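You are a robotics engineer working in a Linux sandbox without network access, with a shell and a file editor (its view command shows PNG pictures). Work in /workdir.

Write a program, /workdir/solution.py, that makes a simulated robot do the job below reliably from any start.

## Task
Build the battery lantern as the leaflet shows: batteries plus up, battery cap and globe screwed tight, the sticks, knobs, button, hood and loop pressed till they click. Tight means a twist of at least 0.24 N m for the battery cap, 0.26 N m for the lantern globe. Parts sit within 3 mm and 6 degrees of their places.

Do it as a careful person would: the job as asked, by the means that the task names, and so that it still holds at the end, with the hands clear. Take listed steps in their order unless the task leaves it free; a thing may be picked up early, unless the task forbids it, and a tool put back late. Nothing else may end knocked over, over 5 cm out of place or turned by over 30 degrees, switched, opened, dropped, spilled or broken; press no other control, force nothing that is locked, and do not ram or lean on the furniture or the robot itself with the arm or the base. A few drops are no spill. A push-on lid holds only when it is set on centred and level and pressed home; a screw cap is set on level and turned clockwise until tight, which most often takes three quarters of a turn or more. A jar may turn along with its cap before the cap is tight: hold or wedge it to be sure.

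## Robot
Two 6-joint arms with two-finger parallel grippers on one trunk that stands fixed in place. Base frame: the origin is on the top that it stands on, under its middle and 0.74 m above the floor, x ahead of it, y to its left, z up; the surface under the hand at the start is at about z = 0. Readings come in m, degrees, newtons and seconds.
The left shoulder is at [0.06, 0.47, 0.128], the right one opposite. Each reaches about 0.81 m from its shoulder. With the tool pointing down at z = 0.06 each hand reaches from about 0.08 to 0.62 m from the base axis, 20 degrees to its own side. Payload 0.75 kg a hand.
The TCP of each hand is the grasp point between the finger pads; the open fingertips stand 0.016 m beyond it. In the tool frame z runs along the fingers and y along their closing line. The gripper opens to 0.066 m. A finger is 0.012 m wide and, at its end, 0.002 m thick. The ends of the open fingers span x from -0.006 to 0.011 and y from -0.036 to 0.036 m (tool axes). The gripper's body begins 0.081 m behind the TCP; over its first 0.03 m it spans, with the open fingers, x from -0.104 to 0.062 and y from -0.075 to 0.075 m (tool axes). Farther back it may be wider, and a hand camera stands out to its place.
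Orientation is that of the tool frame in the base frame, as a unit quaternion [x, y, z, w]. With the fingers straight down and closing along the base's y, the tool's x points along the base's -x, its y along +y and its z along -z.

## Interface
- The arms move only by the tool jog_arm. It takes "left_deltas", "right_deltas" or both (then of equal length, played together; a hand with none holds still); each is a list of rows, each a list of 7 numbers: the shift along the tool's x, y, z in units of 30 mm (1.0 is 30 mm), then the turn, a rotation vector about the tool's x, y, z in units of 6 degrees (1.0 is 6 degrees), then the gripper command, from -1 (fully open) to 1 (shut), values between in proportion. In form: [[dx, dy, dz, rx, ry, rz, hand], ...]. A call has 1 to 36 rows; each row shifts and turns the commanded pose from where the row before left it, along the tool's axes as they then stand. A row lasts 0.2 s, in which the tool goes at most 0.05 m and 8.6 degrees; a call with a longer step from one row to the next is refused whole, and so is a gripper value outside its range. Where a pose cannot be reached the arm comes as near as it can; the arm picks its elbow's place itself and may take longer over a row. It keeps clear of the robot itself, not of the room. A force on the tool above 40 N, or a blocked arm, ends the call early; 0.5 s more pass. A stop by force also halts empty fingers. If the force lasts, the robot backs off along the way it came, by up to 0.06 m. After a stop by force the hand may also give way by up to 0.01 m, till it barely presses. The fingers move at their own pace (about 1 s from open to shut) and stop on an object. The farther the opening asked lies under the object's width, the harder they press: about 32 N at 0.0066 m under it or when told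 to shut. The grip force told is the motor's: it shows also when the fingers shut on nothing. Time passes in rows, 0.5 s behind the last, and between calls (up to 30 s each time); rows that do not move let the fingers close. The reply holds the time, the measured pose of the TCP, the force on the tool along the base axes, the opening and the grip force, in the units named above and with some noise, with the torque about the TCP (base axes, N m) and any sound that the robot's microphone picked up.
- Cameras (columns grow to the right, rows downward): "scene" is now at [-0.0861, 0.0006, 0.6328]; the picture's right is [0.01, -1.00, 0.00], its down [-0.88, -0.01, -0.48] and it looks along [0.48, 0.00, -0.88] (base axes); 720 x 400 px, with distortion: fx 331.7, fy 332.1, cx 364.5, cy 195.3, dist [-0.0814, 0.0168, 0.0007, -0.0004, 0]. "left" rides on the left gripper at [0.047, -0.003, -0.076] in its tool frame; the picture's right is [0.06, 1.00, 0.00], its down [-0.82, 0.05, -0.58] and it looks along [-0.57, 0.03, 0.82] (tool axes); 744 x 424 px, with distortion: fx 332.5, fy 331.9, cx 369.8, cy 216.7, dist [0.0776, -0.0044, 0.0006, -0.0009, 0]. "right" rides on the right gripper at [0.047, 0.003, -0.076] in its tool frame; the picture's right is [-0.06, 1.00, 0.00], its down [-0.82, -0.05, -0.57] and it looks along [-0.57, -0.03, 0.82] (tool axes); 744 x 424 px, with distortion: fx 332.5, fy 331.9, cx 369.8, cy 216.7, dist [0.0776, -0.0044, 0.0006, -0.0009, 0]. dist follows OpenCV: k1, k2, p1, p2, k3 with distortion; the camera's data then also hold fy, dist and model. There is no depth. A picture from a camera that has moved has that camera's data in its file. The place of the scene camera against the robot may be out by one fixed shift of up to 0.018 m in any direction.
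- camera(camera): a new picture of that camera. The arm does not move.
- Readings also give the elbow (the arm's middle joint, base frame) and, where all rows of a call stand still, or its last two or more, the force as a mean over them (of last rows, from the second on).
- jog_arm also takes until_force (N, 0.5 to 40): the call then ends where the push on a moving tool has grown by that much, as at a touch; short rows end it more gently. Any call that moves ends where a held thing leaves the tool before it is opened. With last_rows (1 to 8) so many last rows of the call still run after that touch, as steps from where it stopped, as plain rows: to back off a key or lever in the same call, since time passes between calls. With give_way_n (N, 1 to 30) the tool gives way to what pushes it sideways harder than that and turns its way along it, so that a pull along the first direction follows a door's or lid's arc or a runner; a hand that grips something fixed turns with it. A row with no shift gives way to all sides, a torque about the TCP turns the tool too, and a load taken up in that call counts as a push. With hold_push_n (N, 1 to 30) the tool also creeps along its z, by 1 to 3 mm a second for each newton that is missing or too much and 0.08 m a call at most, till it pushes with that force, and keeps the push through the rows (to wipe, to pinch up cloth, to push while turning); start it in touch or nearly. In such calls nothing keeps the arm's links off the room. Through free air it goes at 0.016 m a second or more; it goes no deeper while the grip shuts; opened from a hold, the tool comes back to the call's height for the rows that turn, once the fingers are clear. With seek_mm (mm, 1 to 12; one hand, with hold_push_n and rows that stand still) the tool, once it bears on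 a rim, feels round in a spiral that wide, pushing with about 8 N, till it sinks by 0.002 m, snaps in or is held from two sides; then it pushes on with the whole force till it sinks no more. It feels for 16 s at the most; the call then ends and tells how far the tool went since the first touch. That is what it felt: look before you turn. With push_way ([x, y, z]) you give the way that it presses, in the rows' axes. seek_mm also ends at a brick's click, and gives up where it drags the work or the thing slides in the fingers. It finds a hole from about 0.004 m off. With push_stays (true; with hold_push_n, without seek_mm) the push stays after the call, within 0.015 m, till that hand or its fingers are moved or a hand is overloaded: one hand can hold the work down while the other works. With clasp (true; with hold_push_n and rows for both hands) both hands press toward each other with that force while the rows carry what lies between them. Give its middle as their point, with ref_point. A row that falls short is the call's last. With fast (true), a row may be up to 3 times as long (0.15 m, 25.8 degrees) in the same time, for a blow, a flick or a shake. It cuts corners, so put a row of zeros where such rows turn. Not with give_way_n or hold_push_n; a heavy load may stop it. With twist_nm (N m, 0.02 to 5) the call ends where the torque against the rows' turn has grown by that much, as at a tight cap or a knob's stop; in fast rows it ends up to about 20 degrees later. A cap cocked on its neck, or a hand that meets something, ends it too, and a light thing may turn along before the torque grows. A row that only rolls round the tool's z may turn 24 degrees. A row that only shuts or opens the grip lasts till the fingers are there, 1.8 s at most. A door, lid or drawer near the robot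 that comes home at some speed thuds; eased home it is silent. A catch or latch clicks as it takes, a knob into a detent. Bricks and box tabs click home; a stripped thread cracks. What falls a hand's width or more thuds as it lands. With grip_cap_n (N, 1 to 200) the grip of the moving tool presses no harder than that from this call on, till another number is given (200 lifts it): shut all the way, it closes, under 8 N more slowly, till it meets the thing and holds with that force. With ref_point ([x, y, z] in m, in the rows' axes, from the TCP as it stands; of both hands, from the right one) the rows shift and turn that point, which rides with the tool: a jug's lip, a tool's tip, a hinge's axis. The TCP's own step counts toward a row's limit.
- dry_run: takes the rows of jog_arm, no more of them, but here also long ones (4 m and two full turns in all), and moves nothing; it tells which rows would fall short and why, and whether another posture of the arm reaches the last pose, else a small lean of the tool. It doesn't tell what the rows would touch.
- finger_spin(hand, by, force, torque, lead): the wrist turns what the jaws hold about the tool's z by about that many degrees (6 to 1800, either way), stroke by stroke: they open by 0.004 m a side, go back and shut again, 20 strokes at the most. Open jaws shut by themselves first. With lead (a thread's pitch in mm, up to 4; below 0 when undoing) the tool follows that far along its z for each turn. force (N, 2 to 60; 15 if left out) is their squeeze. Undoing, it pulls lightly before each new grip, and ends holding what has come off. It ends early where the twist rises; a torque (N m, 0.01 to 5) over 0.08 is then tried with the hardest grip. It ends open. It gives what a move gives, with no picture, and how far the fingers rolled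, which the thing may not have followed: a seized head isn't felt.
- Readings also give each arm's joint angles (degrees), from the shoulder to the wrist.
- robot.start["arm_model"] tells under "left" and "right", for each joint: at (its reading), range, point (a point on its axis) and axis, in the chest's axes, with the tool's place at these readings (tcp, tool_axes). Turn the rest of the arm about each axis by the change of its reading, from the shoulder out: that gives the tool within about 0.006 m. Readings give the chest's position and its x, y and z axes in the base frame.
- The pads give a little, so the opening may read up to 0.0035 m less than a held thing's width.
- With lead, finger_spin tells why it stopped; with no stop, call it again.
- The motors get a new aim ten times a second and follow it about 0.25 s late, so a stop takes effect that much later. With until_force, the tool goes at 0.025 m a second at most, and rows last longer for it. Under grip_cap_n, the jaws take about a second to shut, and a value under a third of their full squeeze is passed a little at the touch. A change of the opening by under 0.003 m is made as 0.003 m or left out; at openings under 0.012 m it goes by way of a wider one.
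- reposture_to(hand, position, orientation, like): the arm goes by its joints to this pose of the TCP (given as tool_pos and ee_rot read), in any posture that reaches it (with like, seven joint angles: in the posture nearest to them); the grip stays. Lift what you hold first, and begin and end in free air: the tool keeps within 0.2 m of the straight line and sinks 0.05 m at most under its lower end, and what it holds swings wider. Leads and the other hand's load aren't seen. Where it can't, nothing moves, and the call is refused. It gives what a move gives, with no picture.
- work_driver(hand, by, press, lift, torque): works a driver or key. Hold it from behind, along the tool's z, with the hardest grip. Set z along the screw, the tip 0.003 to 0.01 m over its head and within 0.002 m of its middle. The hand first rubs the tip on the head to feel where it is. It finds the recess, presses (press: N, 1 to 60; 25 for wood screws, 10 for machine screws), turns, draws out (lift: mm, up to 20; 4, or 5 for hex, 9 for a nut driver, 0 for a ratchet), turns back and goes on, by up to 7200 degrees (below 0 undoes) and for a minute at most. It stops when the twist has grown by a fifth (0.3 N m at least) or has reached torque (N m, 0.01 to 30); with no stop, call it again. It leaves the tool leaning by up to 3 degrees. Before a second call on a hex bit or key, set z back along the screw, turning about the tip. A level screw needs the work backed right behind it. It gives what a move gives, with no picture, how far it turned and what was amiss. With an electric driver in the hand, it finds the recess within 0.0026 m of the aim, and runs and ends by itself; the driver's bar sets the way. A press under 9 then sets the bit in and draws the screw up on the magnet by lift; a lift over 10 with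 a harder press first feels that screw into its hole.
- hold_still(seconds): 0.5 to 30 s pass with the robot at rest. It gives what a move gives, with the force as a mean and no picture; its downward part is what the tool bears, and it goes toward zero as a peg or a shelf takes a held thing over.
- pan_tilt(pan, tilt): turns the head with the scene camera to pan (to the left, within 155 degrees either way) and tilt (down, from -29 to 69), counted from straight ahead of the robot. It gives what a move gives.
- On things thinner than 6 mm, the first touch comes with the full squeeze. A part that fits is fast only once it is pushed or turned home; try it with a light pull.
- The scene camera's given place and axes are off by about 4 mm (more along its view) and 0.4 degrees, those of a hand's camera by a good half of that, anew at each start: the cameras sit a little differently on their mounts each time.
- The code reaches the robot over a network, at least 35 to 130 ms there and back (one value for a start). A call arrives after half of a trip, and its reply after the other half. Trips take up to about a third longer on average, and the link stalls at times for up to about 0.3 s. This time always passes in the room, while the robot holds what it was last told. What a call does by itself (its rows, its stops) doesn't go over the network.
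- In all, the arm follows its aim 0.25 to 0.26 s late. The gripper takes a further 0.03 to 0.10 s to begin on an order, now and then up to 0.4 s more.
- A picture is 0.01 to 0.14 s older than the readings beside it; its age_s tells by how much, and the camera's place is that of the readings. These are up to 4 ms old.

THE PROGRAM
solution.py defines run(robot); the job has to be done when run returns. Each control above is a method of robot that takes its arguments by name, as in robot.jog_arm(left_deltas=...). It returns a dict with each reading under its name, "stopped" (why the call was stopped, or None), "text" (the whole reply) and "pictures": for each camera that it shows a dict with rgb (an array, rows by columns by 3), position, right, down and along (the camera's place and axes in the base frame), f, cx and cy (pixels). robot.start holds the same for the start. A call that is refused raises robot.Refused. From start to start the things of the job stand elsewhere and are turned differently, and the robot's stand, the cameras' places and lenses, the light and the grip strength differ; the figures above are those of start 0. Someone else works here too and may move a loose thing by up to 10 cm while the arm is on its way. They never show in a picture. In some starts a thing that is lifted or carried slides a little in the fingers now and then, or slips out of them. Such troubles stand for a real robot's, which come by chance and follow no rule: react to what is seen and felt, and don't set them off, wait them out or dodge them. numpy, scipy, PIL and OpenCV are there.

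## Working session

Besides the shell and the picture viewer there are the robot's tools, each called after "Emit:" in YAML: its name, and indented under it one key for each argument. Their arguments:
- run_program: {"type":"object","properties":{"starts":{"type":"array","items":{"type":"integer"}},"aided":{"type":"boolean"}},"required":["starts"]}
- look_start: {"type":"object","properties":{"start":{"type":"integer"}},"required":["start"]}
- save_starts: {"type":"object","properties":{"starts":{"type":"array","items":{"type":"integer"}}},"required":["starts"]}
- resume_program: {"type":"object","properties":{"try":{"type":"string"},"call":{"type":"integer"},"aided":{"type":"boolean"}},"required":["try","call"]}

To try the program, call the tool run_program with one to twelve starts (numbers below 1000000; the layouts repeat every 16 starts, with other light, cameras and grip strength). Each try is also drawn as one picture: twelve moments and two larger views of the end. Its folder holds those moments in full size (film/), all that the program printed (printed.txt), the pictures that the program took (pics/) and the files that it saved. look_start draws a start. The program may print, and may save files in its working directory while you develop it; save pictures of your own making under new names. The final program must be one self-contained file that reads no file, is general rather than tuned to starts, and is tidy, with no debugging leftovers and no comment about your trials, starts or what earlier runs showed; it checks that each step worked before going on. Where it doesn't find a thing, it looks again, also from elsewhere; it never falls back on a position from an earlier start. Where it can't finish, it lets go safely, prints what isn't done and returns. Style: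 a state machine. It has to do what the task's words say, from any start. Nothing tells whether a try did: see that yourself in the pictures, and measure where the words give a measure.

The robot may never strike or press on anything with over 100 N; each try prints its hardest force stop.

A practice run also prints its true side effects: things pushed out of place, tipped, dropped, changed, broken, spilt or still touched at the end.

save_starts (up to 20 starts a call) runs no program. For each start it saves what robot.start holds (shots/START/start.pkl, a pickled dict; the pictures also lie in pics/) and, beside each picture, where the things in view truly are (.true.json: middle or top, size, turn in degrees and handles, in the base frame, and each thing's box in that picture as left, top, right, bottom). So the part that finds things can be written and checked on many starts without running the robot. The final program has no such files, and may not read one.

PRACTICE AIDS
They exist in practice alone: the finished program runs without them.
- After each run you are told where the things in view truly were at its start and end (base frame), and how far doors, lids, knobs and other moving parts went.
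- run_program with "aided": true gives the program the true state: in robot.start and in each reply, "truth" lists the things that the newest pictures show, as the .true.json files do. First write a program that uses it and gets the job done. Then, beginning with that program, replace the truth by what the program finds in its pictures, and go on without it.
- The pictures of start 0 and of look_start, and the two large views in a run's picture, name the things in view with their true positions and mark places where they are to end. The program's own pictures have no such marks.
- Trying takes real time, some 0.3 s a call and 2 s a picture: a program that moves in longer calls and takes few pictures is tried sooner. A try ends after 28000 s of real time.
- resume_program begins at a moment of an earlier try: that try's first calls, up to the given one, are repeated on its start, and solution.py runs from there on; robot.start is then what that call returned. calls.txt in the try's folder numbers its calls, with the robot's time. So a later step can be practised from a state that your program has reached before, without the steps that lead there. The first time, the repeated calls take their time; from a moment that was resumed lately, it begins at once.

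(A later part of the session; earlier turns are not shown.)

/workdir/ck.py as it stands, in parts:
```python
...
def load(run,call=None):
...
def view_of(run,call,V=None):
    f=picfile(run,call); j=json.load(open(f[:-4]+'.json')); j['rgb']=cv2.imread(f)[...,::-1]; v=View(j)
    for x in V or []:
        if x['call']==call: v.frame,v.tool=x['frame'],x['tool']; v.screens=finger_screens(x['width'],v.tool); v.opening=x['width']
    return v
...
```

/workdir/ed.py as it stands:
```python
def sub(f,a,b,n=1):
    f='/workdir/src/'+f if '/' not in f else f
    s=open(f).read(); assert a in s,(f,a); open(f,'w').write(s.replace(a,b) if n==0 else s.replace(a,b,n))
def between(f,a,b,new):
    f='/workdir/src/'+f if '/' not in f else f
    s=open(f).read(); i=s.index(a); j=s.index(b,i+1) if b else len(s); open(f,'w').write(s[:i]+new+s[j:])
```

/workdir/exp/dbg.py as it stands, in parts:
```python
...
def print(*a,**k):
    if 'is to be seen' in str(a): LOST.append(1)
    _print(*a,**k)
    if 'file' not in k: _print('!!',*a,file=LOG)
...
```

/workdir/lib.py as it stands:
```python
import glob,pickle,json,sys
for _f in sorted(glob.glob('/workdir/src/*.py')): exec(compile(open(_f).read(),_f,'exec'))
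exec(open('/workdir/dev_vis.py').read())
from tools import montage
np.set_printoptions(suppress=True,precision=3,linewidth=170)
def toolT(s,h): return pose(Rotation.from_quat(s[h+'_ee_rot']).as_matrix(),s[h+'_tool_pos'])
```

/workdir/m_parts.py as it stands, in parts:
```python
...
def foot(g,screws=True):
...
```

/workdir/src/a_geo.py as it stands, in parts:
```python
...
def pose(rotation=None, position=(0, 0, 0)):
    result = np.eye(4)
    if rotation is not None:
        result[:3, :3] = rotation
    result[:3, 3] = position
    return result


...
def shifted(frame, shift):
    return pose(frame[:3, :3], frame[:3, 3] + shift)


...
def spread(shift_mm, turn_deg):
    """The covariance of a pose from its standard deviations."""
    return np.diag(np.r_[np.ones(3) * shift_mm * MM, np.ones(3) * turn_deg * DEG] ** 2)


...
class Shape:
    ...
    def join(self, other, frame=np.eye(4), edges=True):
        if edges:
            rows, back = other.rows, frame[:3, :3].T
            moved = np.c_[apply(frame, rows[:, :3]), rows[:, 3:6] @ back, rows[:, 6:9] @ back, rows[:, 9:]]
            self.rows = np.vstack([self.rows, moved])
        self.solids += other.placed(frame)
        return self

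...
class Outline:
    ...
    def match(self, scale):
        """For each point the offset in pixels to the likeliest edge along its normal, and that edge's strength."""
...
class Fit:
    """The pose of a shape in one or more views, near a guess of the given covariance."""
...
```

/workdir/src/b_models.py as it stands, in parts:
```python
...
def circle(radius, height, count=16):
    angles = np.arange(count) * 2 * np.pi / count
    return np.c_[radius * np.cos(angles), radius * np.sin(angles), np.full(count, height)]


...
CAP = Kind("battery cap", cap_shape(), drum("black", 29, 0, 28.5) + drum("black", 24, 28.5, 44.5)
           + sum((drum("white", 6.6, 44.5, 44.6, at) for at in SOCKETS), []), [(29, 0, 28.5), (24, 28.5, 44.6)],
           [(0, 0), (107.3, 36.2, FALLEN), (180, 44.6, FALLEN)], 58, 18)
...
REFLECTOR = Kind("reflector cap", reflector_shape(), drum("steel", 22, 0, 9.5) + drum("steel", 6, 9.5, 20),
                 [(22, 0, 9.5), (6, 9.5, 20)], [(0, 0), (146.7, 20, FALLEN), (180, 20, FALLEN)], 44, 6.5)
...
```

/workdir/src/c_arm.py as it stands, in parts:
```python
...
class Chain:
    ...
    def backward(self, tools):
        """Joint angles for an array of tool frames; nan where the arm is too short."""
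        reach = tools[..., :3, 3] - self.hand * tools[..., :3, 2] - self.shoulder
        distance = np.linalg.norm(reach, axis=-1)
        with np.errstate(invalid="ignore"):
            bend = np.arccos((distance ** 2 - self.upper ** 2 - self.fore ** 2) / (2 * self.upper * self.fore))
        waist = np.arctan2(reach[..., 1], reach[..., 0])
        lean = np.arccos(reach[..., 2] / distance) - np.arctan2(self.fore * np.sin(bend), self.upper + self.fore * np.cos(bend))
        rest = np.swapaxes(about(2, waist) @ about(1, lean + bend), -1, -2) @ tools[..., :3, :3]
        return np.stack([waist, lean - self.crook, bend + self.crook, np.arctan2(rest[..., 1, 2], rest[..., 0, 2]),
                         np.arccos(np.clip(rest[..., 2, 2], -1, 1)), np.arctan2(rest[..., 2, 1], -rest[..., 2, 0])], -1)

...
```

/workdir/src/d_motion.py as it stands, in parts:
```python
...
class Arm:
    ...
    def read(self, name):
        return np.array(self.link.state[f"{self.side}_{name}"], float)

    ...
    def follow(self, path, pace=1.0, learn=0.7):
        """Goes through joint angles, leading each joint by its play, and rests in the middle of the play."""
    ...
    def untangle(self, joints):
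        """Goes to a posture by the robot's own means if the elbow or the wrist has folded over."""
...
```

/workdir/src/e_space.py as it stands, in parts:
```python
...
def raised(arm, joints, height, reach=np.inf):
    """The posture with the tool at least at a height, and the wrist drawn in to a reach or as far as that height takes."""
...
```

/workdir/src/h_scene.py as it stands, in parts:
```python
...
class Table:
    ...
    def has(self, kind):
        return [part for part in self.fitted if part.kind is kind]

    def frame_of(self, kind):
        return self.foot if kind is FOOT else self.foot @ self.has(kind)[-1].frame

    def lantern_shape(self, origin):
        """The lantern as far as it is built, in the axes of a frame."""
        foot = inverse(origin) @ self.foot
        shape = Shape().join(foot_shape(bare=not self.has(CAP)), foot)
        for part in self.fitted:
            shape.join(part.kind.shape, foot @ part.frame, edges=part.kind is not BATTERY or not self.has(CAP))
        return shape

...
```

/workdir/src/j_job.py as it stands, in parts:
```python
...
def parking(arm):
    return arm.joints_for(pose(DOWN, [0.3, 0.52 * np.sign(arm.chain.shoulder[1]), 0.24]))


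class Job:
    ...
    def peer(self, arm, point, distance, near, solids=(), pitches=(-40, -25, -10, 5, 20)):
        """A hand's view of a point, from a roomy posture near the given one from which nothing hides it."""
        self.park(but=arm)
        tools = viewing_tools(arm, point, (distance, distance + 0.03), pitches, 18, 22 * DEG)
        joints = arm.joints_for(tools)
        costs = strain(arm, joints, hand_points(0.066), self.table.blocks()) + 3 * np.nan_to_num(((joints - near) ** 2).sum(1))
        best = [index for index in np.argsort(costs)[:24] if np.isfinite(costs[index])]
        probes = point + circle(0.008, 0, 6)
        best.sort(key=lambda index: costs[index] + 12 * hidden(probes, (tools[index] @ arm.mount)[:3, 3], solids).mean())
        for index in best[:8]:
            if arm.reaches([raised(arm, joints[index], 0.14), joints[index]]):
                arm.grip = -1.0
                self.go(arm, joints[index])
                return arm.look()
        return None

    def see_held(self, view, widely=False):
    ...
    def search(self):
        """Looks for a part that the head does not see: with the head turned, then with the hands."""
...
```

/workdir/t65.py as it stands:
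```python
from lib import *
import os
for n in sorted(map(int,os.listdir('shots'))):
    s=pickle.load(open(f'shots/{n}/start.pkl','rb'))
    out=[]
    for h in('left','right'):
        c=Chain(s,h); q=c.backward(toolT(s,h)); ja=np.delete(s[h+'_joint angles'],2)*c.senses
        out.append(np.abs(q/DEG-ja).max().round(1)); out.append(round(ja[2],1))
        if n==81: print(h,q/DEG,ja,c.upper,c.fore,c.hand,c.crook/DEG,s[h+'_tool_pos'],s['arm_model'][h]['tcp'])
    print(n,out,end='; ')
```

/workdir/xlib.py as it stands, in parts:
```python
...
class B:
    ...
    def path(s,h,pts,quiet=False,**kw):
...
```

```bash
cd /workdir && cat > tmp/p.py <<'E'
from ed import *
sub('src/c_arm.py','''        with np.errstate(invalid="ignore"):
            bend = np.arccos((distance ** 2 - self.upper ** 2 - self.fore ** 2) / (2 * self.upper * self.fore))
''','''        cosine = (distance ** 2 - self.upper ** 2 - self.fore ** 2) / (2 * self.upper * self.fore)
        bend = np.arccos(np.where(abs(cosine) < 1.02, np.clip(cosine, -1, 1), np.nan))
''')
sub('src/j_job.py','''            arm.grip = -1.0
            arm.follow([parking(arm)])
''','''            arm.grip = -1.0
            arm.follow([raised(arm, arm.joints, 0.24, 0.3)])
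            arm.untangle(parking(arm))
            arm.follow([parking(arm)])
''')
E
PYTHONPATH=. python tmp/p.py; cat > t66.py <<'E'
import lib,ck,re
from ck import *
from t46 import fake
lib.note=lambda *a:None; lib.show=lambda x:x
def stages(run):
    out=[];s=None
    for l in open(f'runs/{run}/log.txt'):
        m=re.match(r'(\d+) t=\S+ cpu=\S+ (\w+) (.*)',l)
        if m: s=(int(m[1]),m[2],m[3].strip())
        m=re.match(r'\s+\[pic (\d+)',l)
        if m and (s[2]=='globe' and s[1] in('aim','examine','screw') or s[2]=='reflector cap' and s[1]=='examine' or s[2]=='hood' and s[1]=='aim'): out.append((s,int(m[1])))
    return out
for run in sys.argv[1:]:
    run=os.path.basename(run); o=[]
    for (c,st,k),pic in stages(run):
        job,V=load(run,c); v=view_of(run,pic,V); t=job.table
        refl=t.has(REFLECTOR); 
        t.fitted=[p for p in t.fitted if p.kind is not REFLECTOR]
        seat=t.frame_of(CAP)@pose(None,[0,0,.095]); seat[:3,:3]=t.foot[:3,:3]
        sc=v.screens
        f=Fit(t.lantern_shape(seat),v,seat,spread([1.8,1.8,.3],.25),scales=(6,4,3,2,1.5,1,1))
        fs=[Fit(REFLECTOR.shape,v,shifted(f.frame,d),spread([1.5,1.5,.3],[.5,.5,5]),scales=(4,3,2,1,1)) for d in [np.zeros(3),*circle(.002,0,6)]]
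        g=max(fs,key=lambda x:x.quality)
        d=(g.frame-f.frame)[:2,3]*1e3
        o.append(f'{st[:3]}{k[0]} {d[0]:4.1f},{d[1]:4.1f} q{g.quality:.1f}')
    print(run[-2:],' | '.join(o))
E
python t66.py runs/046_start7* runs/046_start8[02-7] runs/042_start6[4579] runs/042_start7[01245] runs/042_start68
```

```text
76 exar  0.1, 0.9 q0.9 | aimg  0.3, 0.4 q0.9 | exag  0.4, 0.8 q0.9 | scrg  0.1, 1.9 q1.0 | exag  0.1, 0.6 q0.9 | aimh  0.2,-0.0 q0.9
77 exar  0.2,-2.1 q0.9 | aimg  0.3,-1.2 q1.0 | aimg  0.6,-1.3 q1.0 | exag  0.5,-1.6 q1.0 | scrg  0.5,-3.1 q0.9 | exag -0.5,-1.8 q0.9 | aimh -0.2,-0.9 q0.9
78 exar  0.6, 0.8 q0.9 | aimg -0.2, 0.3 q0.9 | exag  0.1, 0.5 q0.9 | scrg  0.8, 1.0 q0.9 | exag -0.3, 0.1 q0.9 | aimh -0.9,-0.3 q0.9
79 exar -0.1,-0.4 q0.9 | aimg  0.2,-0.8 q0.8 | exag  1.0,-1.0 q0.9 | scrg -0.3,-0.2 q0.9 | exag  1.6, 3.0 q0.8 | aimh  1.2, 2.5 q0.7
80 exar -1.0,-1.2 q0.9 | aimg -0.4,-1.5 q0.8 | exag  0.3, 0.2 q0.8 | scrg -1.1, 0.5 q0.8 | exag -2.5, 0.4 q0.8 | aimh -2.9,-0.8 q0.7
82 exar  1.3, 1.1 q0.9 | aimg  1.7, 1.4 q0.9 | aimg  1.4, 1.0 q0.9 | exag  0.4, 1.6 q1.0 | scrg  0.6, 0.7 q0.9 | exag  0.7, 0.2 q0.8 | aimh  0.5, 1.0 q0.8
83 exar -0.5,-0.8 q1.0 | aimg -1.9,-1.5 q0.9 | exag -2.6, 0.6 q0.9 | scrg -1.0, 0.9 q0.9 | exag  0.8, 0.8 q0.9 | aimh -0.5, 0.1 q0.9
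84 exar -0.9,-1.0 q0.9 | aimg -0.5, 0.8 q0.9 | exag -0.4, 1.0 q0.9 | scrg -0.0,-1.5 q0.8 | exag -0.1,-2.4 q0.8 | aimh -0.4,-1.4 q0.8
85 exar  0.6, 0.6 q0.9 | aimg -0.5, 0.6 q0.7 | exag -0.5, 0.8 q0.9 | scrg  0.3,-0.8 q0.9 | exag  0.0,-0.6 q0.9 | aimh -0.2, 0.2 q0.9
86 exar  0.6, 0.1 q1.0 | aimg -0.7,-0.1 q0.8 | exag -0.5,-0.5 q1.0 | scrg  0.7, 0.3 q0.9 | exag -0.2, 0.7 q0.9 | aimh -0.5,-0.1 q0.9
87 exar -0.3, 0.7 q0.9 | aimg -0.5, 0.3 q0.8 | exag -0.2, 0.3 q1.0 | scrg -1.7, 1.2 q0.9 | exag -1.5, 1.3 q0.9 | aimh -2.0, 0.5 q0.9
64 exar  0.8, 1.5 q0.9 | aimg  1.3, 1.2 q0.7 | exag  0.8, 0.5 q0.9 | scrg  0.5, 1.3 q0.8 | exag -0.1, 0.9 q0.9 | aimh -0.8, 1.2 q0.7
65 exar  0.0,-0.4 q0.9 | aimg -0.5,-0.3 q0.8 | exag -0.1,-0.7 q0.9 | scrg -0.3, 0.3 q0.8 | exag  0.5, 1.3 q0.9 | aimh -0.3, 0.3 q0.9
67 exar -0.6, 0.2 q0.9 | aimg -1.5,-0.3 q0.8 | exag -0.5, 0.0 q0.9 | scrg -0.2, 0.6 q0.9 | exag  1.9, 1.7 q0.9 | aimh  0.7, 0.7 q0.8
69 exar -1.1, 0.5 q0.9 | aimg -0.2, 0.2 q0.8 | exag -0.5, 0.2 q0.9 | scrg -0.9,-0.6 q0.9 | exag  0.2,-2.5 q0.9 | aimh  0.1,-1.5 q0.9
70 exar  0.8, 1.1 q0.9 | aimg  0.0, 0.4 q0.8 | exag -0.5,-0.4 q1.0 | scrg -0.1, 1.6 q0.9 | exag  0.3, 1.5 q0.9 | aimh -0.3, 0.9 q0.8
71 exar -0.1,-0.6 q0.9 | aimg -0.1,-0.4 q0.8 | exag -1.4, 0.1 q0.9 | scrg -1.4, 0.6 q0.9 | exag -1.2, 0.3 q0.9 | aimh -0.8,-0.8 q0.8
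72 exar  0.5, 0.5 q0.9 | aimg  0.4, 1.6 q0.6 | exag  0.6, 0.5 q0.8 | scrg  0.9,-0.4 q0.9 | exag  0.3,-1.8 q0.9 | aimh -0.0,-0.8 q0.9
74 exar  0.4,-0.1 q1.0 | aimg  0.9,-0.2 q0.7 | exag  1.0,-0.2 q0.9 | scrg  0.5, 0.7 q0.9 | exag  1.0, 3.7 q0.9 | aimh  0.4, 2.8 q0.9
75 exar  0.8, 1.2 q0.9 | aimg  1.2, 0.6 q0.8 | exag  1.8, 0.4 q1.0 | scrg  1.2, 1.0 q0.9 | exag  0.5,-1.0 q0.9 | aimh  0.2,-1.2 q0.9
68 exar  0.3,-1.3 q0.8 | aimg  0.1,-1.1 q0.9 | aimg  0.6,-0.9 q0.9 | exag -0.5, 0.5 q1.0 | scrg  0.1,-1.6 q0.8 | exag  0.5,-0.3 q0.8 | aimh  0.1, 0.8 q0.9
```

Emit:
save_starts:
  starts: [1001,1018,1035,1052,1069,1086,1103,1120,1137,1154,1171,1188,1205,1222,1239,1256,1009,1025,1041,1057]

```text
shots/1001: start.pkl, pics/000_scene.true.json, pics/000_right.true.json, pics/000_left.true.json
shots/1018: start.pkl, pics/000_scene.true.json, pics/000_right.true.json, pics/000_left.true.json
shots/1035: start.pkl, pics/000_scene.true.json, pics/000_right.true.json, pics/000_left.true.json
shots/1052: start.pkl, pics/000_scene.true.json, pics/000_right.true.json, pics/000_left.true.json
shots/1069: start.pkl, pics/000_scene.true.json, pics/000_right.true.json, pics/000_left.true.json
shots/1086: start.pkl, pics/000_scene.true.json, pics/000_right.true.json, pics/000_left.true.json
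shots/1103: start.pkl, pics/000_scene.true.json, pics/000_right.true.json, pics/000_left.true.json
shots/1120: start.pkl, pics/000_scene.true.json, pics/000_right.true.json, pics/000_left.true.json
shots/1137: start.pkl, pics/000_scene.true.json, pics/000_right.true.json, pics/000_left.true.json
shots/1154: start.pkl, pics/000_scene.true.json, pics/000_right.true.json, pics/000_left.true.json
shots/1171: start.pkl, pics/000_scene.true.json, pics/000_right.true.json, pics/000_left.true.json
shots/1188: start.pkl, pics/000_scene.true.json, pics/000_right.true.json, pics/000_left.true.json
shots/1205: start.pkl, pics/000_scene.true.json, pics/000_right.true.json, pics/000_left.true.json
shots/1222: start.pkl, pics/000_scene.true.json, pics/000_right.true.json, pics/000_left.true.json
shots/1239: start.pkl, pics/000_scene.true.json, pics/000_right.true.json, pics/000_left.true.json
shots/1256: start.pkl, pics/000_scene.true.json, pics/000_right.true.json, pics/000_left.true.json
shots/1009: start.pkl, pics/000_scene.true.json, pics/000_right.true.json, pics/000_left.true.json
shots/1025: start.pkl, pics/000_scene.true.json, pics/000_right.true.json, pics/000_left.true.json
shots/1041: start.pkl, pics/000_scene.true.json, pics/000_right.true.json, pics/000_left.true.json
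shots/1057: start.pkl, pics/000_scene.true.json, pics/000_right.true.json, pics/000_left.true.json
```

```bash
cd /workdir && python t65.py | sed 's/np.float64//g' | tr ';' '\n' | tail -21 | tr '\n' ';' | tr -d '()'; echo; for r in 046_start79 046_start80 042_start74 042_start69 046_start84 042_start67 046_start87 046_start76 046_start85 046_start86 042_start70 042_start71 046_start78; do awk -v R=${r: -2} '/^[0-9]+ t=/{s=$4; k=$5} k=="globe"&&/ spin /{o=o" |"$0} END{gsub(/ +/," ",o); gsub(/spin |0\.06[0-9]*|\.0 /," ",o); print R, o}' runs/$r/log.txt; done; grep -n finger_spin runs/046_start79/calls.txt | tail -6
```

```text
 1001 [0.1, 92.2, 0.1, 102.1]; 1009 [0.1, 71.9, 0.1, 32.6]; 1018 [0.1, 79.9, 0.1, 60.9]; 1025 [0.1, 97.8, 0.3, 42.0]; 1035 [0.0, 58.3, 0.1, 77.9]; 1041 [0.0, 76.3, 0.2, 36.3]; 1052 [0.1, 64.6, 0.2, 82.5]; 1057 [0.2, 74.2, 0.1, 55.2]; 1069 [0.1, 85.1, 0.1, 99.3]; 1086 [0.1, 73.3, 0.1, 67.7]; 1103 [0.1, 73.1, 0.1, 76.0]; 1120 [0.2, 75.9, 0.1, 38.5]; 1137 [0.1, 89.8, 0.2, 36.4]; 1154 [0.1, 86.1, 0.1, 59.7]; 1171 [0.1, 77.9, 0.1, 55.8]; 1188 [0.1, 92.5, 0.1, 32.1]; 1205 [0.1, 75.4, 0.1, 60.0]; 1222 [0.1, 43.5, 0.1, 82.3]; 1239 [0.1, 63.8, 0.1, 64.7]; 1256 [0.1, 82.8, 0.0, 99.3]; 
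79  |  200 3 [ -1.5 -2.9 -16.7 -0.8 0.1 -19.6]   |  200 3 [ -0.9 -2.2 -10.7 0.1 -0.2 -19.7]   |  200 3 [ -0.8 -0.8 -9.3 -0.3 -0.5 -19.6]   |  102 3 [ 0.5 -0.3 -3.7 1.1 0.9 -84.7]   |  7 2 [ -0.4 -0.2 -0.4 0.2 0. -12.8]  
80  |  200 3 [ -3.7 -0.5 -8.6 -1. 0.1 -19.4]   |  200 3 [ -0.5 0.6 -4.1 -0.9 0.4 -19. ]   |  200 3 [ -2. 0.9 -5.1 -1. 0. -19.4]   |  109 3 [ -2. 2.2 2.5 0.5 0.8 -122.5]   |  0 2 [-1.7 -1. -0.7 -0.4 0.1 -7.7]  
74  |  200 3 [ -1.2 -0.4 -8. 0.1 -0.3 -23.1]   |  200 3 [ -2. -0.9 -2.9 0.2 -0.9 -19.6]   |  200 3 [ 1.2 0.3 -5.2 0.3 -0.2 -27.8]   |  200 3 [ -1.1 0. -7.3 0.3 -0.1 -19.6]   |  83 3 [ -2.7 1. -1. -0.2 0.6 -107.5]   |  0 2 [ 0.8 1.5 1.9 0.1 0. -6.9]  
69  |  200 3 [ 0. -0.4 -2.4 -0.3 -0.6 -18.6]   |  200 3 [ -1.4 1. -4.5 0.6 -0. -18.7]   |  200 3 [ -0.2 1.9 -6.6 0. -0.1 -19.2]   |  151 4 [-0.8 1.4 -6.1 0.3 0.8 5.5]   |  13 2 [ 0.8 -1.8 -2. -0.1 0.7 -15.6]  
84  |  200 3 [ -0.2 0.8 -5.5 0.5 0.2 -18.8]   |  200 3 [ -0.5 2.6 -5.3 -0.1 -0.1 -19.6]   |  200 3 [ -0.7 2. -4. -0.4 0.2 -19.7]   |  102 3 [ 0.1 0.1 -2.7 0.2 0.3 -85. ]   |  8 2 [ 0. 1.1 -0.4 0.4 0.1 -13.5]  
67  |  200 3 [ -2.1 -2.7 -12. -0.7 0. -19.5]   |  200 3 [ 0.5 -1.1 -6. 0.1 0.1 -19.3]   |  200 3 [ 3.5 1. -4.1 1.1 0.1 -28.2]   |  102 3 [ -1.6 -0.6 -6.1 0.8 0.2 -83.2]   |  0 2 [ 0.8 -0.9 -3.1 0.1 -0.1 -6.8]  
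87  |  200 3 [ -1.9 -0.7 -10.7 -0.3 -0.1 -19.6]   |  200 3 [ 1.1 1.3 -4.6 0.9 -0.5 -28.5]   |  200 3 [ -1.3 -1. -6.7 0. -0.1 -19.5]   |  155 4 [ 1. 4.2 0.3 0.4 -0.1 19.3]   |  8 2 [ 0.5 -0.3 -2. 0.5 -0.5 -22.2]  
76  |  200 3 [ -0.5 -1.1 -4.3 0.3 -0.7 -19.2]   |  200 3 [ -0.4 -1.6 -3.3 -0.2 -0.6 -19.5]   |  200 3 [ 1.2 -0.3 -1.8 0.6 -0.9 -19.3]   |  155 4 [ 0.1 3.1 4.1 -0.1 0.1 22.6]   |  0 2 [-1.9 -3. 0.7 -0.9 0.2 -8.6]  
85  |  200 3 [ -0.1 0.7 -5.8 -0.1 0.3 -19.4]   |  200 3 [ -0.8 -2.2 2.5 -0.4 -0.3 -18.5]   |  200 3 [ -0.5 1.1 -4.4 0.1 0.3 -19.2]   |  102 3 [ 0.7 0.6 -2.2 1.3 -0.3 -86.1]   |  0 2 [ -1.1 0.9 0.7 0.4 0.6 -10.3]  
86  |  200 3 [ 0.8 1.3 0.1 0.2 -0.1 -18.7]   |  200 3 [ -0.9 -0.2 -1. -0.1 -0.1 -19.3]   |  200 3 [ -0.4 -0.5 -4.5 0.4 -0.4 -19.2]   |  107 3 [ 0.7 0.2 -0.3 1.2 -0.7 -93.6]   |  12 2 [ -0.6 0.5 0.8 0.2 -0.2 -13.3]  
70  |  200 3 [ -1.9 -0.9 -1.7 0.2 -0.2 -19.1]   |  200 3 [ -1.1 -0.5 -4.8 0.2 -0.3 -19.1]   |  200 3 [ -0.8 -0.7 -5.3 0.4 -0.4 -19.3]   |  102 3 [ 0.5 -0.6 -0.3 1. -0.9 -92.7]   |  8 2 [ -0.5 0.7 0.5 0.2 -0.5 -19.7]  
71  |  200 3 [ -3.1 -1.8 -12. -0.7 -0.6 -19.2]   |  200 3 [ 2.3 1. -5.3 0.2 -0.1 -22.7]   |  200 3 [ -0.5 -1.2 -5.8 -0.1 -0.2 -19.1]   |  102 3 [ -2.3 0.4 -1.8 1.6 -0.2 -85.2]   |  0 2 [-0.8 -2.1 0.4 -0.7 0.2 -7.6]  
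78  |  200 3 [ -1.2 -1.1 -4. 0.2 -0.3 -19.7]   |  200 3 [ 0.5 -0.9 -4.6 0.2 -0.4 -19.1]   |  200 3 [ -1.4 -1.9 -3.8 0.2 -1.1 -19.9]   |  151 4 [-0.1 -1. -4.8 -0.2 -0.1 22.3]   |  0 2 [-0.5 -0.2 1.4 -0. -0.4 -8.9]  
386:386 642.4 s finger_spin
715:715 1131.1 s finger_spin
721:721 1161.4 s finger_spin
725:725 1190.0 s finger_spin
732:732 1213.7 s finger_spin
737:737 1234.7 s finger_spin
```

```bash
cd /workdir && awk '/^[0-9]+ t=/{k=$5" "$6; s=$4} k=="led stick"' runs/046_start76/log.txt | grep -v "\[pic\|      v \|other" | cut -c1-125 | sed -n '1,200p' | grep -v "survey\|confirm\|at grasp\|over seat\| seat 0" | tail -128
```

```text
   rise short 8.56
418 t=672 cpu=77 presume led stick
418 t=672 cpu=77 examine led stick
   measured 0.99 90 [-0.4  0.7  1.5 -0.5 -0.  -0. ]
420 t=674 cpu=77 record led stick
420 t=674 cpu=77 choose led stick
422 t=680 cpu=79 inspect led stick
425 t=687 cpu=82 plan led stick
   plan left pitch -20.0 open 0.0258 at [0.31 0.17 0.04] False None None
426 t=687 cpu=84 approach led stick
   hover 0.91 89 [-0.2  0.2  0.1 -0.1 -0.1 -1.1] [310.22 171.29  10.24]
433 t=697 cpu=84 take led stick
   width 0.0104
435 t=700 cpu=84 review led stick
   held 0.78 71 [-0.4 -0.2  0.  -0.8 -0.5 -2.1] 0.0104
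436 t=700 cpu=84 aim led stick
   held 0.81 71 [ 0.1  0.  -0.4  0.1 -0.5  0.1] 0.0104
440 t=706 cpu=85 insert led stick
   set on False [-0.9 -0.5  4.7 -0.1 -0.1 -0.2] [-2.   1.2  0.7]
458 t=728 cpu=85 push led stick
   push 7 [-0.9 -0.1  3.7  0.1 -0.2 -0.2] [-0.2 -3.  13. ]
   >> 460 jog_arm heard: snap
   push 12 [-0.9  0.3  0.1  0.4 -0.1 -0.2] [ 0.3 -3.1 17.2]
   eased 0.81 0.17 [-1.1  0.4  7.9]
461 t=732 cpu=85 release led stick
463 t=735 cpu=85 presume led stick
463 t=735 cpu=85 examine led stick
   measured 0.94 89 [ 0.2  0.5  2.  -0.3 -0.1 -0. ]
465 t=737 cpu=86 record led stick
465 t=737 cpu=86 choose led stick
467 t=743 cpu=86 inspect led stick
470 t=749 cpu=89 plan led stick
   plan left pitch -20.0 open 0.0258 at [0.31 0.22 0.04] False None None
471 t=749 cpu=91 approach led stick
   hover 0.96 89 [ 0.1  0.1  0.1 -0.1 -0.3  0. ] [310.23 219.57  10.88]
480 t=761 cpu=91 take led stick
   width 0.0104
482 t=764 cpu=91 review led stick
   held 0.77 73 [-0.4  0.1 -0.8  0.3  0.4  1.2] 0.0104
483 t=764 cpu=91 aim led stick
   >> 484 jog_arm heard: thud | stopped in row 8 (left hand): the held thing left the tool; the commanded pose is now the mea
!! Setback in aim: stopped in row 8 (left hand): the held thing left the tool; the commanded pose is now the measured one
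484 t=770 cpu=94 recover led stick
488 t=777 cpu=95 inspect led stick
491 t=786 cpu=102 plan led stick
!! Setback in plan: no way to take the led stick
499 t=786 cpu=106 recover led stick
503 t=803 cpu=107 inspect led stick
506 t=812 cpu=114 plan led stick
   plan left pitch -75.0 open 0.0258 at [0.38 0.13 0.01] True [0.12 0.09 0.01] None
508 t=812 cpu=116 approach led stick
   hover 0.97 67 [-0.  -0.  -0.   0.1 -0.1 -0. ] [400.13 154.91   6.84]
514 t=825 cpu=116 take led stick
   width 0.0104
516 t=828 cpu=116 review led stick
   held 0.9 44 [-0.5  0.3  0.7 -0.5 -0.4  0.2] 0.0104
517 t=828 cpu=116 put_down led stick
   laying 0 0 2.48 0.0
   put down [ 0.  -0.9 -0.2 -0.1  0.1 -0. ] [0.12 0.06 0.01]
531 t=851 cpu=118 inspect led stick
534 t=858 cpu=123 plan led stick
   plan right pitch 70.0 open 0.0258 at [0.12 0.06 0.01] True None None
535 t=858 cpu=124 approach led stick
   hover 0.98 90 [-0.1 -0.3  0.1 -0.3 -0.  -0.1] [121.02  92.94   6.86]
544 t=873 cpu=124 take led stick
   width 0.0104
546 t=877 cpu=124 review led stick
   held 0.94 63 [ 0.8 -0.1  0.4  0.6  0.2 -0. ] 0.0104
547 t=877 cpu=124 aim led stick
   held 0.21 63 [ 0.4  0.4  1.1 -0.5  1.  -0.2] 0.0104
551 t=887 cpu=125 review led stick
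   held 0.23 43 [14.1  0.  21.7  0.4 24.4 -0.2] 0.0104
!! Setback in review: the led stick does not sit in the fingers as it should
553 t=894 cpu=126 recover led stick
554 t=896 cpu=126 put_down led stick
   laying 0 0 3.31 -0.0
   put down [-1.1  0.4  1.1  0.2  0.3 -0.2] [0.12 0.12 0.01]
   rise short 6.36
568 t=915 cpu=127 inspect led stick
571 t=923 cpu=133 plan led stick
   plan right pitch 70.0 open 0.0258 at [0.12 0.12 0.01] True None None
572 t=923 cpu=133 approach led stick
   hover 0.98 89 [-0.1 -0.3 -0.1 -0.3  0.  -0. ] [119.15 155.9    6.61]
582 t=939 cpu=134 take led stick
   width 0.0104
584 t=942 cpu=134 review led stick
   held 0.96 64 [-0.  -0.6  0.2  0.3 -0.1  0.6] 0.0104
585 t=942 cpu=134 aim led stick
   held 0.78 64 [ 0.1  0.2 -0.4  0.  -0.  -0.2] 0.0104
589 t=953 cpu=135 insert led stick
   set on False [-1.1  0.3  7.6  0.2  0.5 -0. ] [0.7 1.6 3. ]
598 t=964 cpu=135 push led stick
   push 7 [-1.   0.2  7.5  0.1  0.2 -0.1] [ 0.   0.5 11.3]
   push 12 [-1.1  0.2  7.5 -0.   0.1  0.1] [-0.8 -0.2 17.8]
   push 18 [-1.  -0.1  7.5 -0.2 -0.2  0.2] [ 0.5  1.  22.1]
   push 24 [-0.4 -0.2  6.7 -0.2 -0.5  0.2] [-0.3  0.  27.9]
   push 30 [ 0.2 -2.8  4.9 -0.7 -0.8  0.5] [-0.2 -1.3 30.1]
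   push 35 [ 1.3 -5.2  0.7 -1.3 -1.4  0.5] [ 1.3 -1.6 31.5]
   eased 5.47 0.54 [ 2.2 -0.2  4.8]
605 t=973 cpu=135 back_off led stick
606 t=974 cpu=135 review led stick
   >> 607 jog_arm heard: thud | stopped in row 31 (right hand): the held thing left the tool; the commanded pose is now the m
!! Setback in review: stopped in row 31 (right hand): the held thing left the tool; the commanded pose is now the measured on
607 t=983 cpu=137 recover led stick
611 t=992 cpu=139 inspect led stick
614 t=1002 cpu=146 plan led stick
   plan right pitch 70.0 open 0.0258 at [0.13 0.14 0.01] True None None
615 t=1002 cpu=147 approach led stick
   hover 0.98 89 [-0.2 -0.2 -0.  -0.1  0.  -0. ] [133.23 176.12   6.85]
625 t=1018 cpu=148 take led stick
   width 0.0104
627 t=1022 cpu=148 review led stick
   held 0.91 61 [ 0.7  0.5  0.7  0.5  0.6 -0.5] 0.0104
628 t=1022 cpu=148 aim led stick
   held 0.82 62 [ 0.3 -0.5 -0.4 -0.1  0.   0.5] 0.0104
630 t=1030 cpu=149 insert led stick
   set on False [ 0.9  1.9  5.4  0.6  0.2 -0.3] [0.7 0.9 4.5]
642 t=1045 cpu=149 push led stick
   push 7 [ 0.4  0.8  3.8  0.1  0.1 -0. ] [0.3 1.7 9.5]
   >> 644 jog_arm heard: snap
   push 12 [ 0.8 -0.5 -0.4 -0.5 -0.3 -0.2] [ 1.1  1.9 14. ]
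   eased 1.01 -0.43 [ 0.1 -1.4  4.9]
645 t=1048 cpu=149 release led stick
647 t=1052 cpu=149 presume led stick
647 t=1052 cpu=149 examine led stick
   measured 0.97 89 [-0.  -0.9  1.8 -0.9 -0.1  0. ]
649 t=1054 cpu=150 record led stick
649 t=1054 cpu=150 choose led stick
```

```bash
cd /workdir && cat > t67.py <<'E'
import re,glob,sys,numpy as np,collections
R=collections.defaultdict(list)
for r in sorted(glob.glob('runs/04[026]_*')+glob.glob('runs/03[6-9]_*')+glob.glob('runs/041_*')):
    k=None;last=None
    try: L=open(r+'/log.txt').read().split('\n')
    except: continue
    for l in L:
        m=re.match(r'(\d+) t=\S+ cpu=\S+ (\w+) (.*)',l)
        if m:
            k=m[3].strip()
            if m[2] in('release','back_off','recover') and last: R[k].append((last[0],last[1],m[2],last[2],last[3],r[5:8]+r[-2:])); last=None
        m=re.match(r'\s+set on \w+ \[(.*?)\]',l)
        if m: v=list(map(float,m[1].split())); last=[v[2],round(np.hypot(*v[:2]),1),0,0]
        m=re.match(r'\s+push (\d+)',l)
        if m and last: last[2]=int(m[1])
        if 'heard' in l and re.search('snap|click',l) and last: last[3]=1
for k,v in R.items():
    if 'stick' in k or 'knob' in k or 'button' in k or 'hood' in k:
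        ok=[x for x in v if x[4]]; print(k,len(v),'clicked heights',np.percentile([x[0] for x in ok],[0,5,50,95,100]).round(1),collections.Counter(x[3] for x in ok),'\n   not:',[x for x in v if not x[4]])
E
python t67.py; for r in runs/042_* runs/046_*; do awk -v R=${r: -2} '/^[0-9]+ t=/{s=$4; k=$5} k=="seal"&&/hooked|levelled|measured|drawn/{sub(/\] \[.*/,"]"); o=o" |"$0} END{gsub(/ +/," ",o); gsub(/hooked|levelled|measured/,"",o); print R, o}' $r/log.txt | cut -c1-330; done
```

```text
black knob 23 clicked heights [0.4 0.5 1.2 1.6 1.7] Counter({12: 14, 18: 8, 7: 1}) 
   not: []
red button 23 clicked heights [1.  1.  3.  3.5 3.6] Counter({7: 15, 18: 1}) 
   not: [(1.8, np.float64(1.0), 'release', 0, 0, '04265'), (2.1, np.float64(0.4), 'release', 0, 0, '04267'), (1.6, np.float64(0.6), 'release', 0, 0, '04268'), (1.9, np.float64(0.2), 'release', 0, 0, '04270'), (1.9, np.float64(0.3), 'release', 0, 0, '04274'), (1.3, np.float64(0.2), 'release', 0, 0, '04677'), (2.3, np.float64(0.4), 'release', 0, 0, '04682')]
white knob 23 clicked heights [0.9 1.6 2.1 2.9 3. ] Counter({12: 12, 18: 10, 7: 1}) 
   not: []
led stick 65 clicked heights [3.9 4.4 7.2 8.  8.2] Counter({12: 43, 18: 15, 7: 5}) 
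   not: [(8.2, np.float64(0.9), 'back_off', 30, 0, '04271'), (7.6, np.float64(1.1), 'back_off', 35, 0, '04676')]
hood 21 clicked heights [-0.1  0.   0.5  1.1  1.7] Counter({24: 11, 30: 10}) 
   not: []
64  |  [-0.7 -0.2 14.4 0.2 0.1 -0.1] |  [-1.4 -0.9 12.4 0.2 0.2 -0.1] |  [-1.3 -0.7 12.1 0.2 0.2 -0.1] |  [-0.3 -1.4 13.4 -1.8 -3.3 0.1] |  0.8 140 [-0.6 0.2 7.3 5.8 8.7 -0.1] |  0.74 155 [-0.5 0.1 7.1 5.5 8. -0.1] |  0.83 119 [-0.4 0.1 0.7 0.2 0.3 -0.1]
65  |  [-0. 1.4 15.3 0.3 0.1 -0.1] |  [-0. 1.3 14.6 0.3 0.1 0. ] |  [ 0. 1.4 14.2 0.4 -0. 0. ] |  [ 0.1 0.5 14.7 -1.1 -3.6 0.1] |  0.81 115 [-0.4 -0.3 0.5 0.5 0.1 -0. ]
66  |  [-0.8 2.1 14.7 0.4 -0.5 0.3] |  [-0.7 1.8 14.6 0.4 -0.5 0.3] |  [-0.7 1.8 14.6 0.4 -0.5 0.3] |  [-0.7 4.1 16.4 4. 1.2 0.2] |  0.3 141 [-0.5 0.6 10.8 -0.2 -1.2 0.6] |  0.17 162 [ 0.2 0.4 12.6 1. -0.7 0.3]
67  |  [-0.9 1.2 14.6 0.4 0.1 0.2] |  [-1.2 1. 13.1 0.4 0.1 0.2] |  [-1.3 1.2 12.9 0.4 0.1 0.1] |  [ 0.9 1.9 17. -1. -3.8 -0.1] |  0.8 129 [ -0. -0.2 7.6 -12.2 5.8 -0.1] |  0.75 139 [ 0.1 -0.1 7.5 -11.8 5.7 -0.2] |  0.73 120 [-0.2 -0.5 0.5 0.6 0.2 0. ]
68  |  [ 1.3 0.1 15. -0.4 0. 0.1] |  [ 1.2 0.2 13.8 -0.4 0. -0. ] |  [ 1.7 0.2 11.1 -0.3 0.1 -0. ] |  [ 1.1 -0.6 14.6 -2.4 3.5 0.3] |  0.81 114 [-0.5 0.3 0.6 0.4 -0.3 -0. ]
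69  |  [-0.6 -0.5 8.9 -0.4 0.3 0. ] |  [-0.6 -0.5 8.9 -0.4 0.3 0. ] |  [-0.6 -0.4 8.8 -0.3 0.3 0. ] |  [ 0. 0.5 11.2 2.8 -1.9 0.1] |  0.61 129 [-0.2 -0.2 4.3 -1.5 1.8 -0.6] |  0.82 146 [ 0.1 -0.7 6.1 -6.7 3.2 -0.1] |  0.8 113 [-0.2 -0.3 0.2 0.9 -0.2 0.1]
70  |  [-0.3 1. 14. 0.2 -0.1 -0. ] |  [-1. 1. 12.5 0.1 -0. -0. ] |  [-0.8 0.8 11.3 0.1 0.1 -0. ] |  [ 1.2 0.4 14.1 -2.3 -3.3 0. ] |  0.86 133 [-0.5 -0.3 8. 2.6 14.1 -0.1] |  0.86 146 [-0.5 -0.7 8.3 2.6 13.8 -0.2] |  0.74 122 [-0.7 -0.1 0.9 0.1 0. -0. ]
71  |  [-1.7 -0.7 10.9 -0.3 0.6 -0.2] |  [-1.8 -0.7 10.6 -0.3 0.6 -0.2] |  [-1.8 -0.3 9.9 -0.3 0.6 -0.3] |  [-0.5 -0.7 11.5 -2.1 -2.7 -0.3] |  0.83 116 [-0.5 0.4 0.9 0.3 0.7 -0.1]
72  |  [ 1.9 1.9 13.6 0.4 -0. -0.2] |  [ 1.8 1.8 13.6 0.4 -0. -0.2] |  [-1.6 -0.4 8.4 -0.2 0.4 -0.1] |  [ 0.2 1.5 9.8 1.2 -3.6 -0.1] |  0.83 114 [-0.1 -0.2 0.6 0.2 0.1 0.1]
73 
74  |  [-0.5 0.4 10.8 0.1 -0. -0.1] |  [-0.6 0.5 10.6 0.1 -0. -0.1] |  [-0.9 0.7 9.6 0.1 -0. -0.1] |  [ 0.9 0.9 12.2 -1.5 -3.7 0.2] |  0.82 112 [-0.6 0.1 0.4 0.2 -0.3 0.1]
75  |  [-0.4 0.8 12.2 0.4 0.2 0.3] |  [-0.4 0.9 11.8 0.4 0.2 0.3] |  [-0.6 0.8 9.9 0.4 0.1 0.2] |  [ 0.4 -0. 11.8 -1.8 -3.1 0.1] |  0.75 115 [-0.6 0.2 0.8 0.2 0.4 -0.1]
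76  |  [-0.3 0.5 14.2 0.2 0.2 -0.1] |  [-0.3 0.6 13.5 0.3 0. -0.1] |  [-0.2 1.1 11.4 0.5 -0. -0.1] |  [ 0.3 -0.4 12.2 -1.6 -3.5 -0. ] |  0.82 117 [-0.7 0.2 0.7 0.5 0. -0.1]
77  |  [ 0.7 -1.4 8.2 -0.6 0.4 -0.1] |  [ 0.6 -1.4 7.3 -0.6 0.2 0.1] |  [ 1.1 -1.2 6.7 -0.5 0.2 -0. ] |  [ 1.5 -0. 7.1 3. 1.1 -0.3] |  0.91 83 [-0.1 0.2 -0. -0.5 -0. -0. ]
78  |  [-0. 1. 12.8 0.3 0.1 0. ] |  [-0.1 1. 12. 0.2 0.3 0. ] |  [-0.6 0.7 10.5 0.1 0.1 0. ] |  [ 0.6 0.3 12.7 -2.5 -3. -0.3] |  0.81 115 [-0.6 0.3 0.4 0.3 -0.2 0. ]
79  |  [-0.3 1.7 15.2 0.2 -0.1 0. ] |  [-0.7 1.4 14.1 0. 0.1 0. ] |  [-1. 1.5 12.7 0.1 0. 0. ] |  [ 0.5 2. 17.4 -1.8 -3.5 0.1] |  0.81 136 [-0.1 0.4 9.5 -6.6 16.7 44.5] |  0.77 144 [ 0. 0.4 9.4 -6.3 16.6 44.3] |  0.75 122 [-0.4 -0.4 0.8 0.2 0.1 -0. ]
80  |  [-1.3 -0.3 15.9 0.1 0.3 0.1] |  [-1.1 0.3 15.1 0.3 0.3 0.1] |  [-1.3 0. 13.6 0.3 0.3 0.1] |  [ 1.9 -2. 15.7 -1.5 -3.2 -0.1] |  0.83 147 [-0.1 -0.4 9.5 8.8 15.6 -0.2] |  0.88 162 [ -0. -0.7 9.6 -4.8 18.2 -84. ] |  0.78 162 [ 0.8 -0.9 10.1 11.6 16. -0.2] |  0.87 167 [ 0.7 -0.9 10. 12.1 16. -0.2] |  0.8 159 [ 0.8 -0.6 9.9 2.
81 
82  |  [-0.5 -1.2 9.9 -0.4 0. -0. ] |  [-0.2 -1.4 8.7 -0.4 0. -0. ] |  [-0.1 -1.4 7.5 -0.4 0. 0.1] |  [-0.8 -0.6 9.5 2.8 2.1 -0.1] |  0.84 111 [ 0.6 -0. 0.8 -0.3 -0.8 -0.1]
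83  |  [-0.7 1.2 13.1 0.3 0.2 0. ] |  [-0.9 1.1 10.9 0.3 0.2 0. ] |  [-1.1 1.5 9.7 0.3 0.2 0. ] |  [-0.1 1.2 11.3 -1.5 -3.1 -0.1] |  0.79 113 [-0.5 0.2 0.5 0.6 -0.7 0.2]
84  |  [ 0.7 1. 13.1 0.1 -0.3 0.1] |  [ 0.7 1. 13. 0.1 -0.3 0.1] |  [ 0.8 0.6 12.2 -0. -0.4 0.1] |  [-2.8 -0.7 14.8 -1.9 3.2 0.2] |  0.88 142 [ -0.4 0.3 8.7 3.4 -16.3 0. ] |  0.82 163 [ -0.8 0.6 9.3 27. 6.7 -176.3] |  0.9 170 [ -2.4 -0.6 11. 33.2 9.9 -174.3] |  0.87 168 [ -2.5 -0.3 11.4 29.5 -0.6 -136.2] |  0.86 176 [ -5.2 -1.5 
85  |  [-0.4 -1.3 9.3 -0.5 0.5 -0.1] |  [-0.5 -1.4 8.5 -0.6 0.5 -0.1] |  [-0.6 -1.4 8.6 -0.6 0.5 -0.1] |  [ 0.3 -0.3 11.2 1.4 -2.6 0.1] |  0.82 114 [-0.6 0. 0.4 0.4 0.4 -0.1]
86  |  [-0.4 1.4 15.2 0.6 -0. 0.1] |  [-0.7 1.6 14.3 0.6 -0.1 0.1] |  [-1.1 1.4 12.2 0.8 -0.2 0. ] |  [ 1.5 -0.6 14.7 -1.8 -3.2 -0. ] |  0.9 134 [ -0.1 0.1 7.5 2. 14.3 -43.5] |  0.95 143 [ 0.1 0.2 7.2 6.8 12.1 -0.2] |  0.76 120 [-0.8 -0.2 0.8 0.5 -0.3 0.2]
87  |  [ 0.2 1.7 16.1 0.5 -0.1 -0.1] |  [ 0.2 1.8 15.6 0.5 -0.2 -0.1] |  [-0.1 1.8 13.4 0.5 -0.1 -0.1] |  [ 0.9 1.3 14.8 -1.6 -3.5 -0. ] |  0.83 140 [-0.2 0.2 9.2 -4.5 15.4 43.9] |  0.8 148 [-0.1 0.2 9. -4.2 15.5 43.8] |  0.82 156 [-0.2 -0.1 8.8 -1.8 15.6 43. ] |  0.76 145 [-0.2 -0.1 8.7 -6.3 13.4 2.3] |  0.78 154 [-0.2 -0. 8.8 
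```

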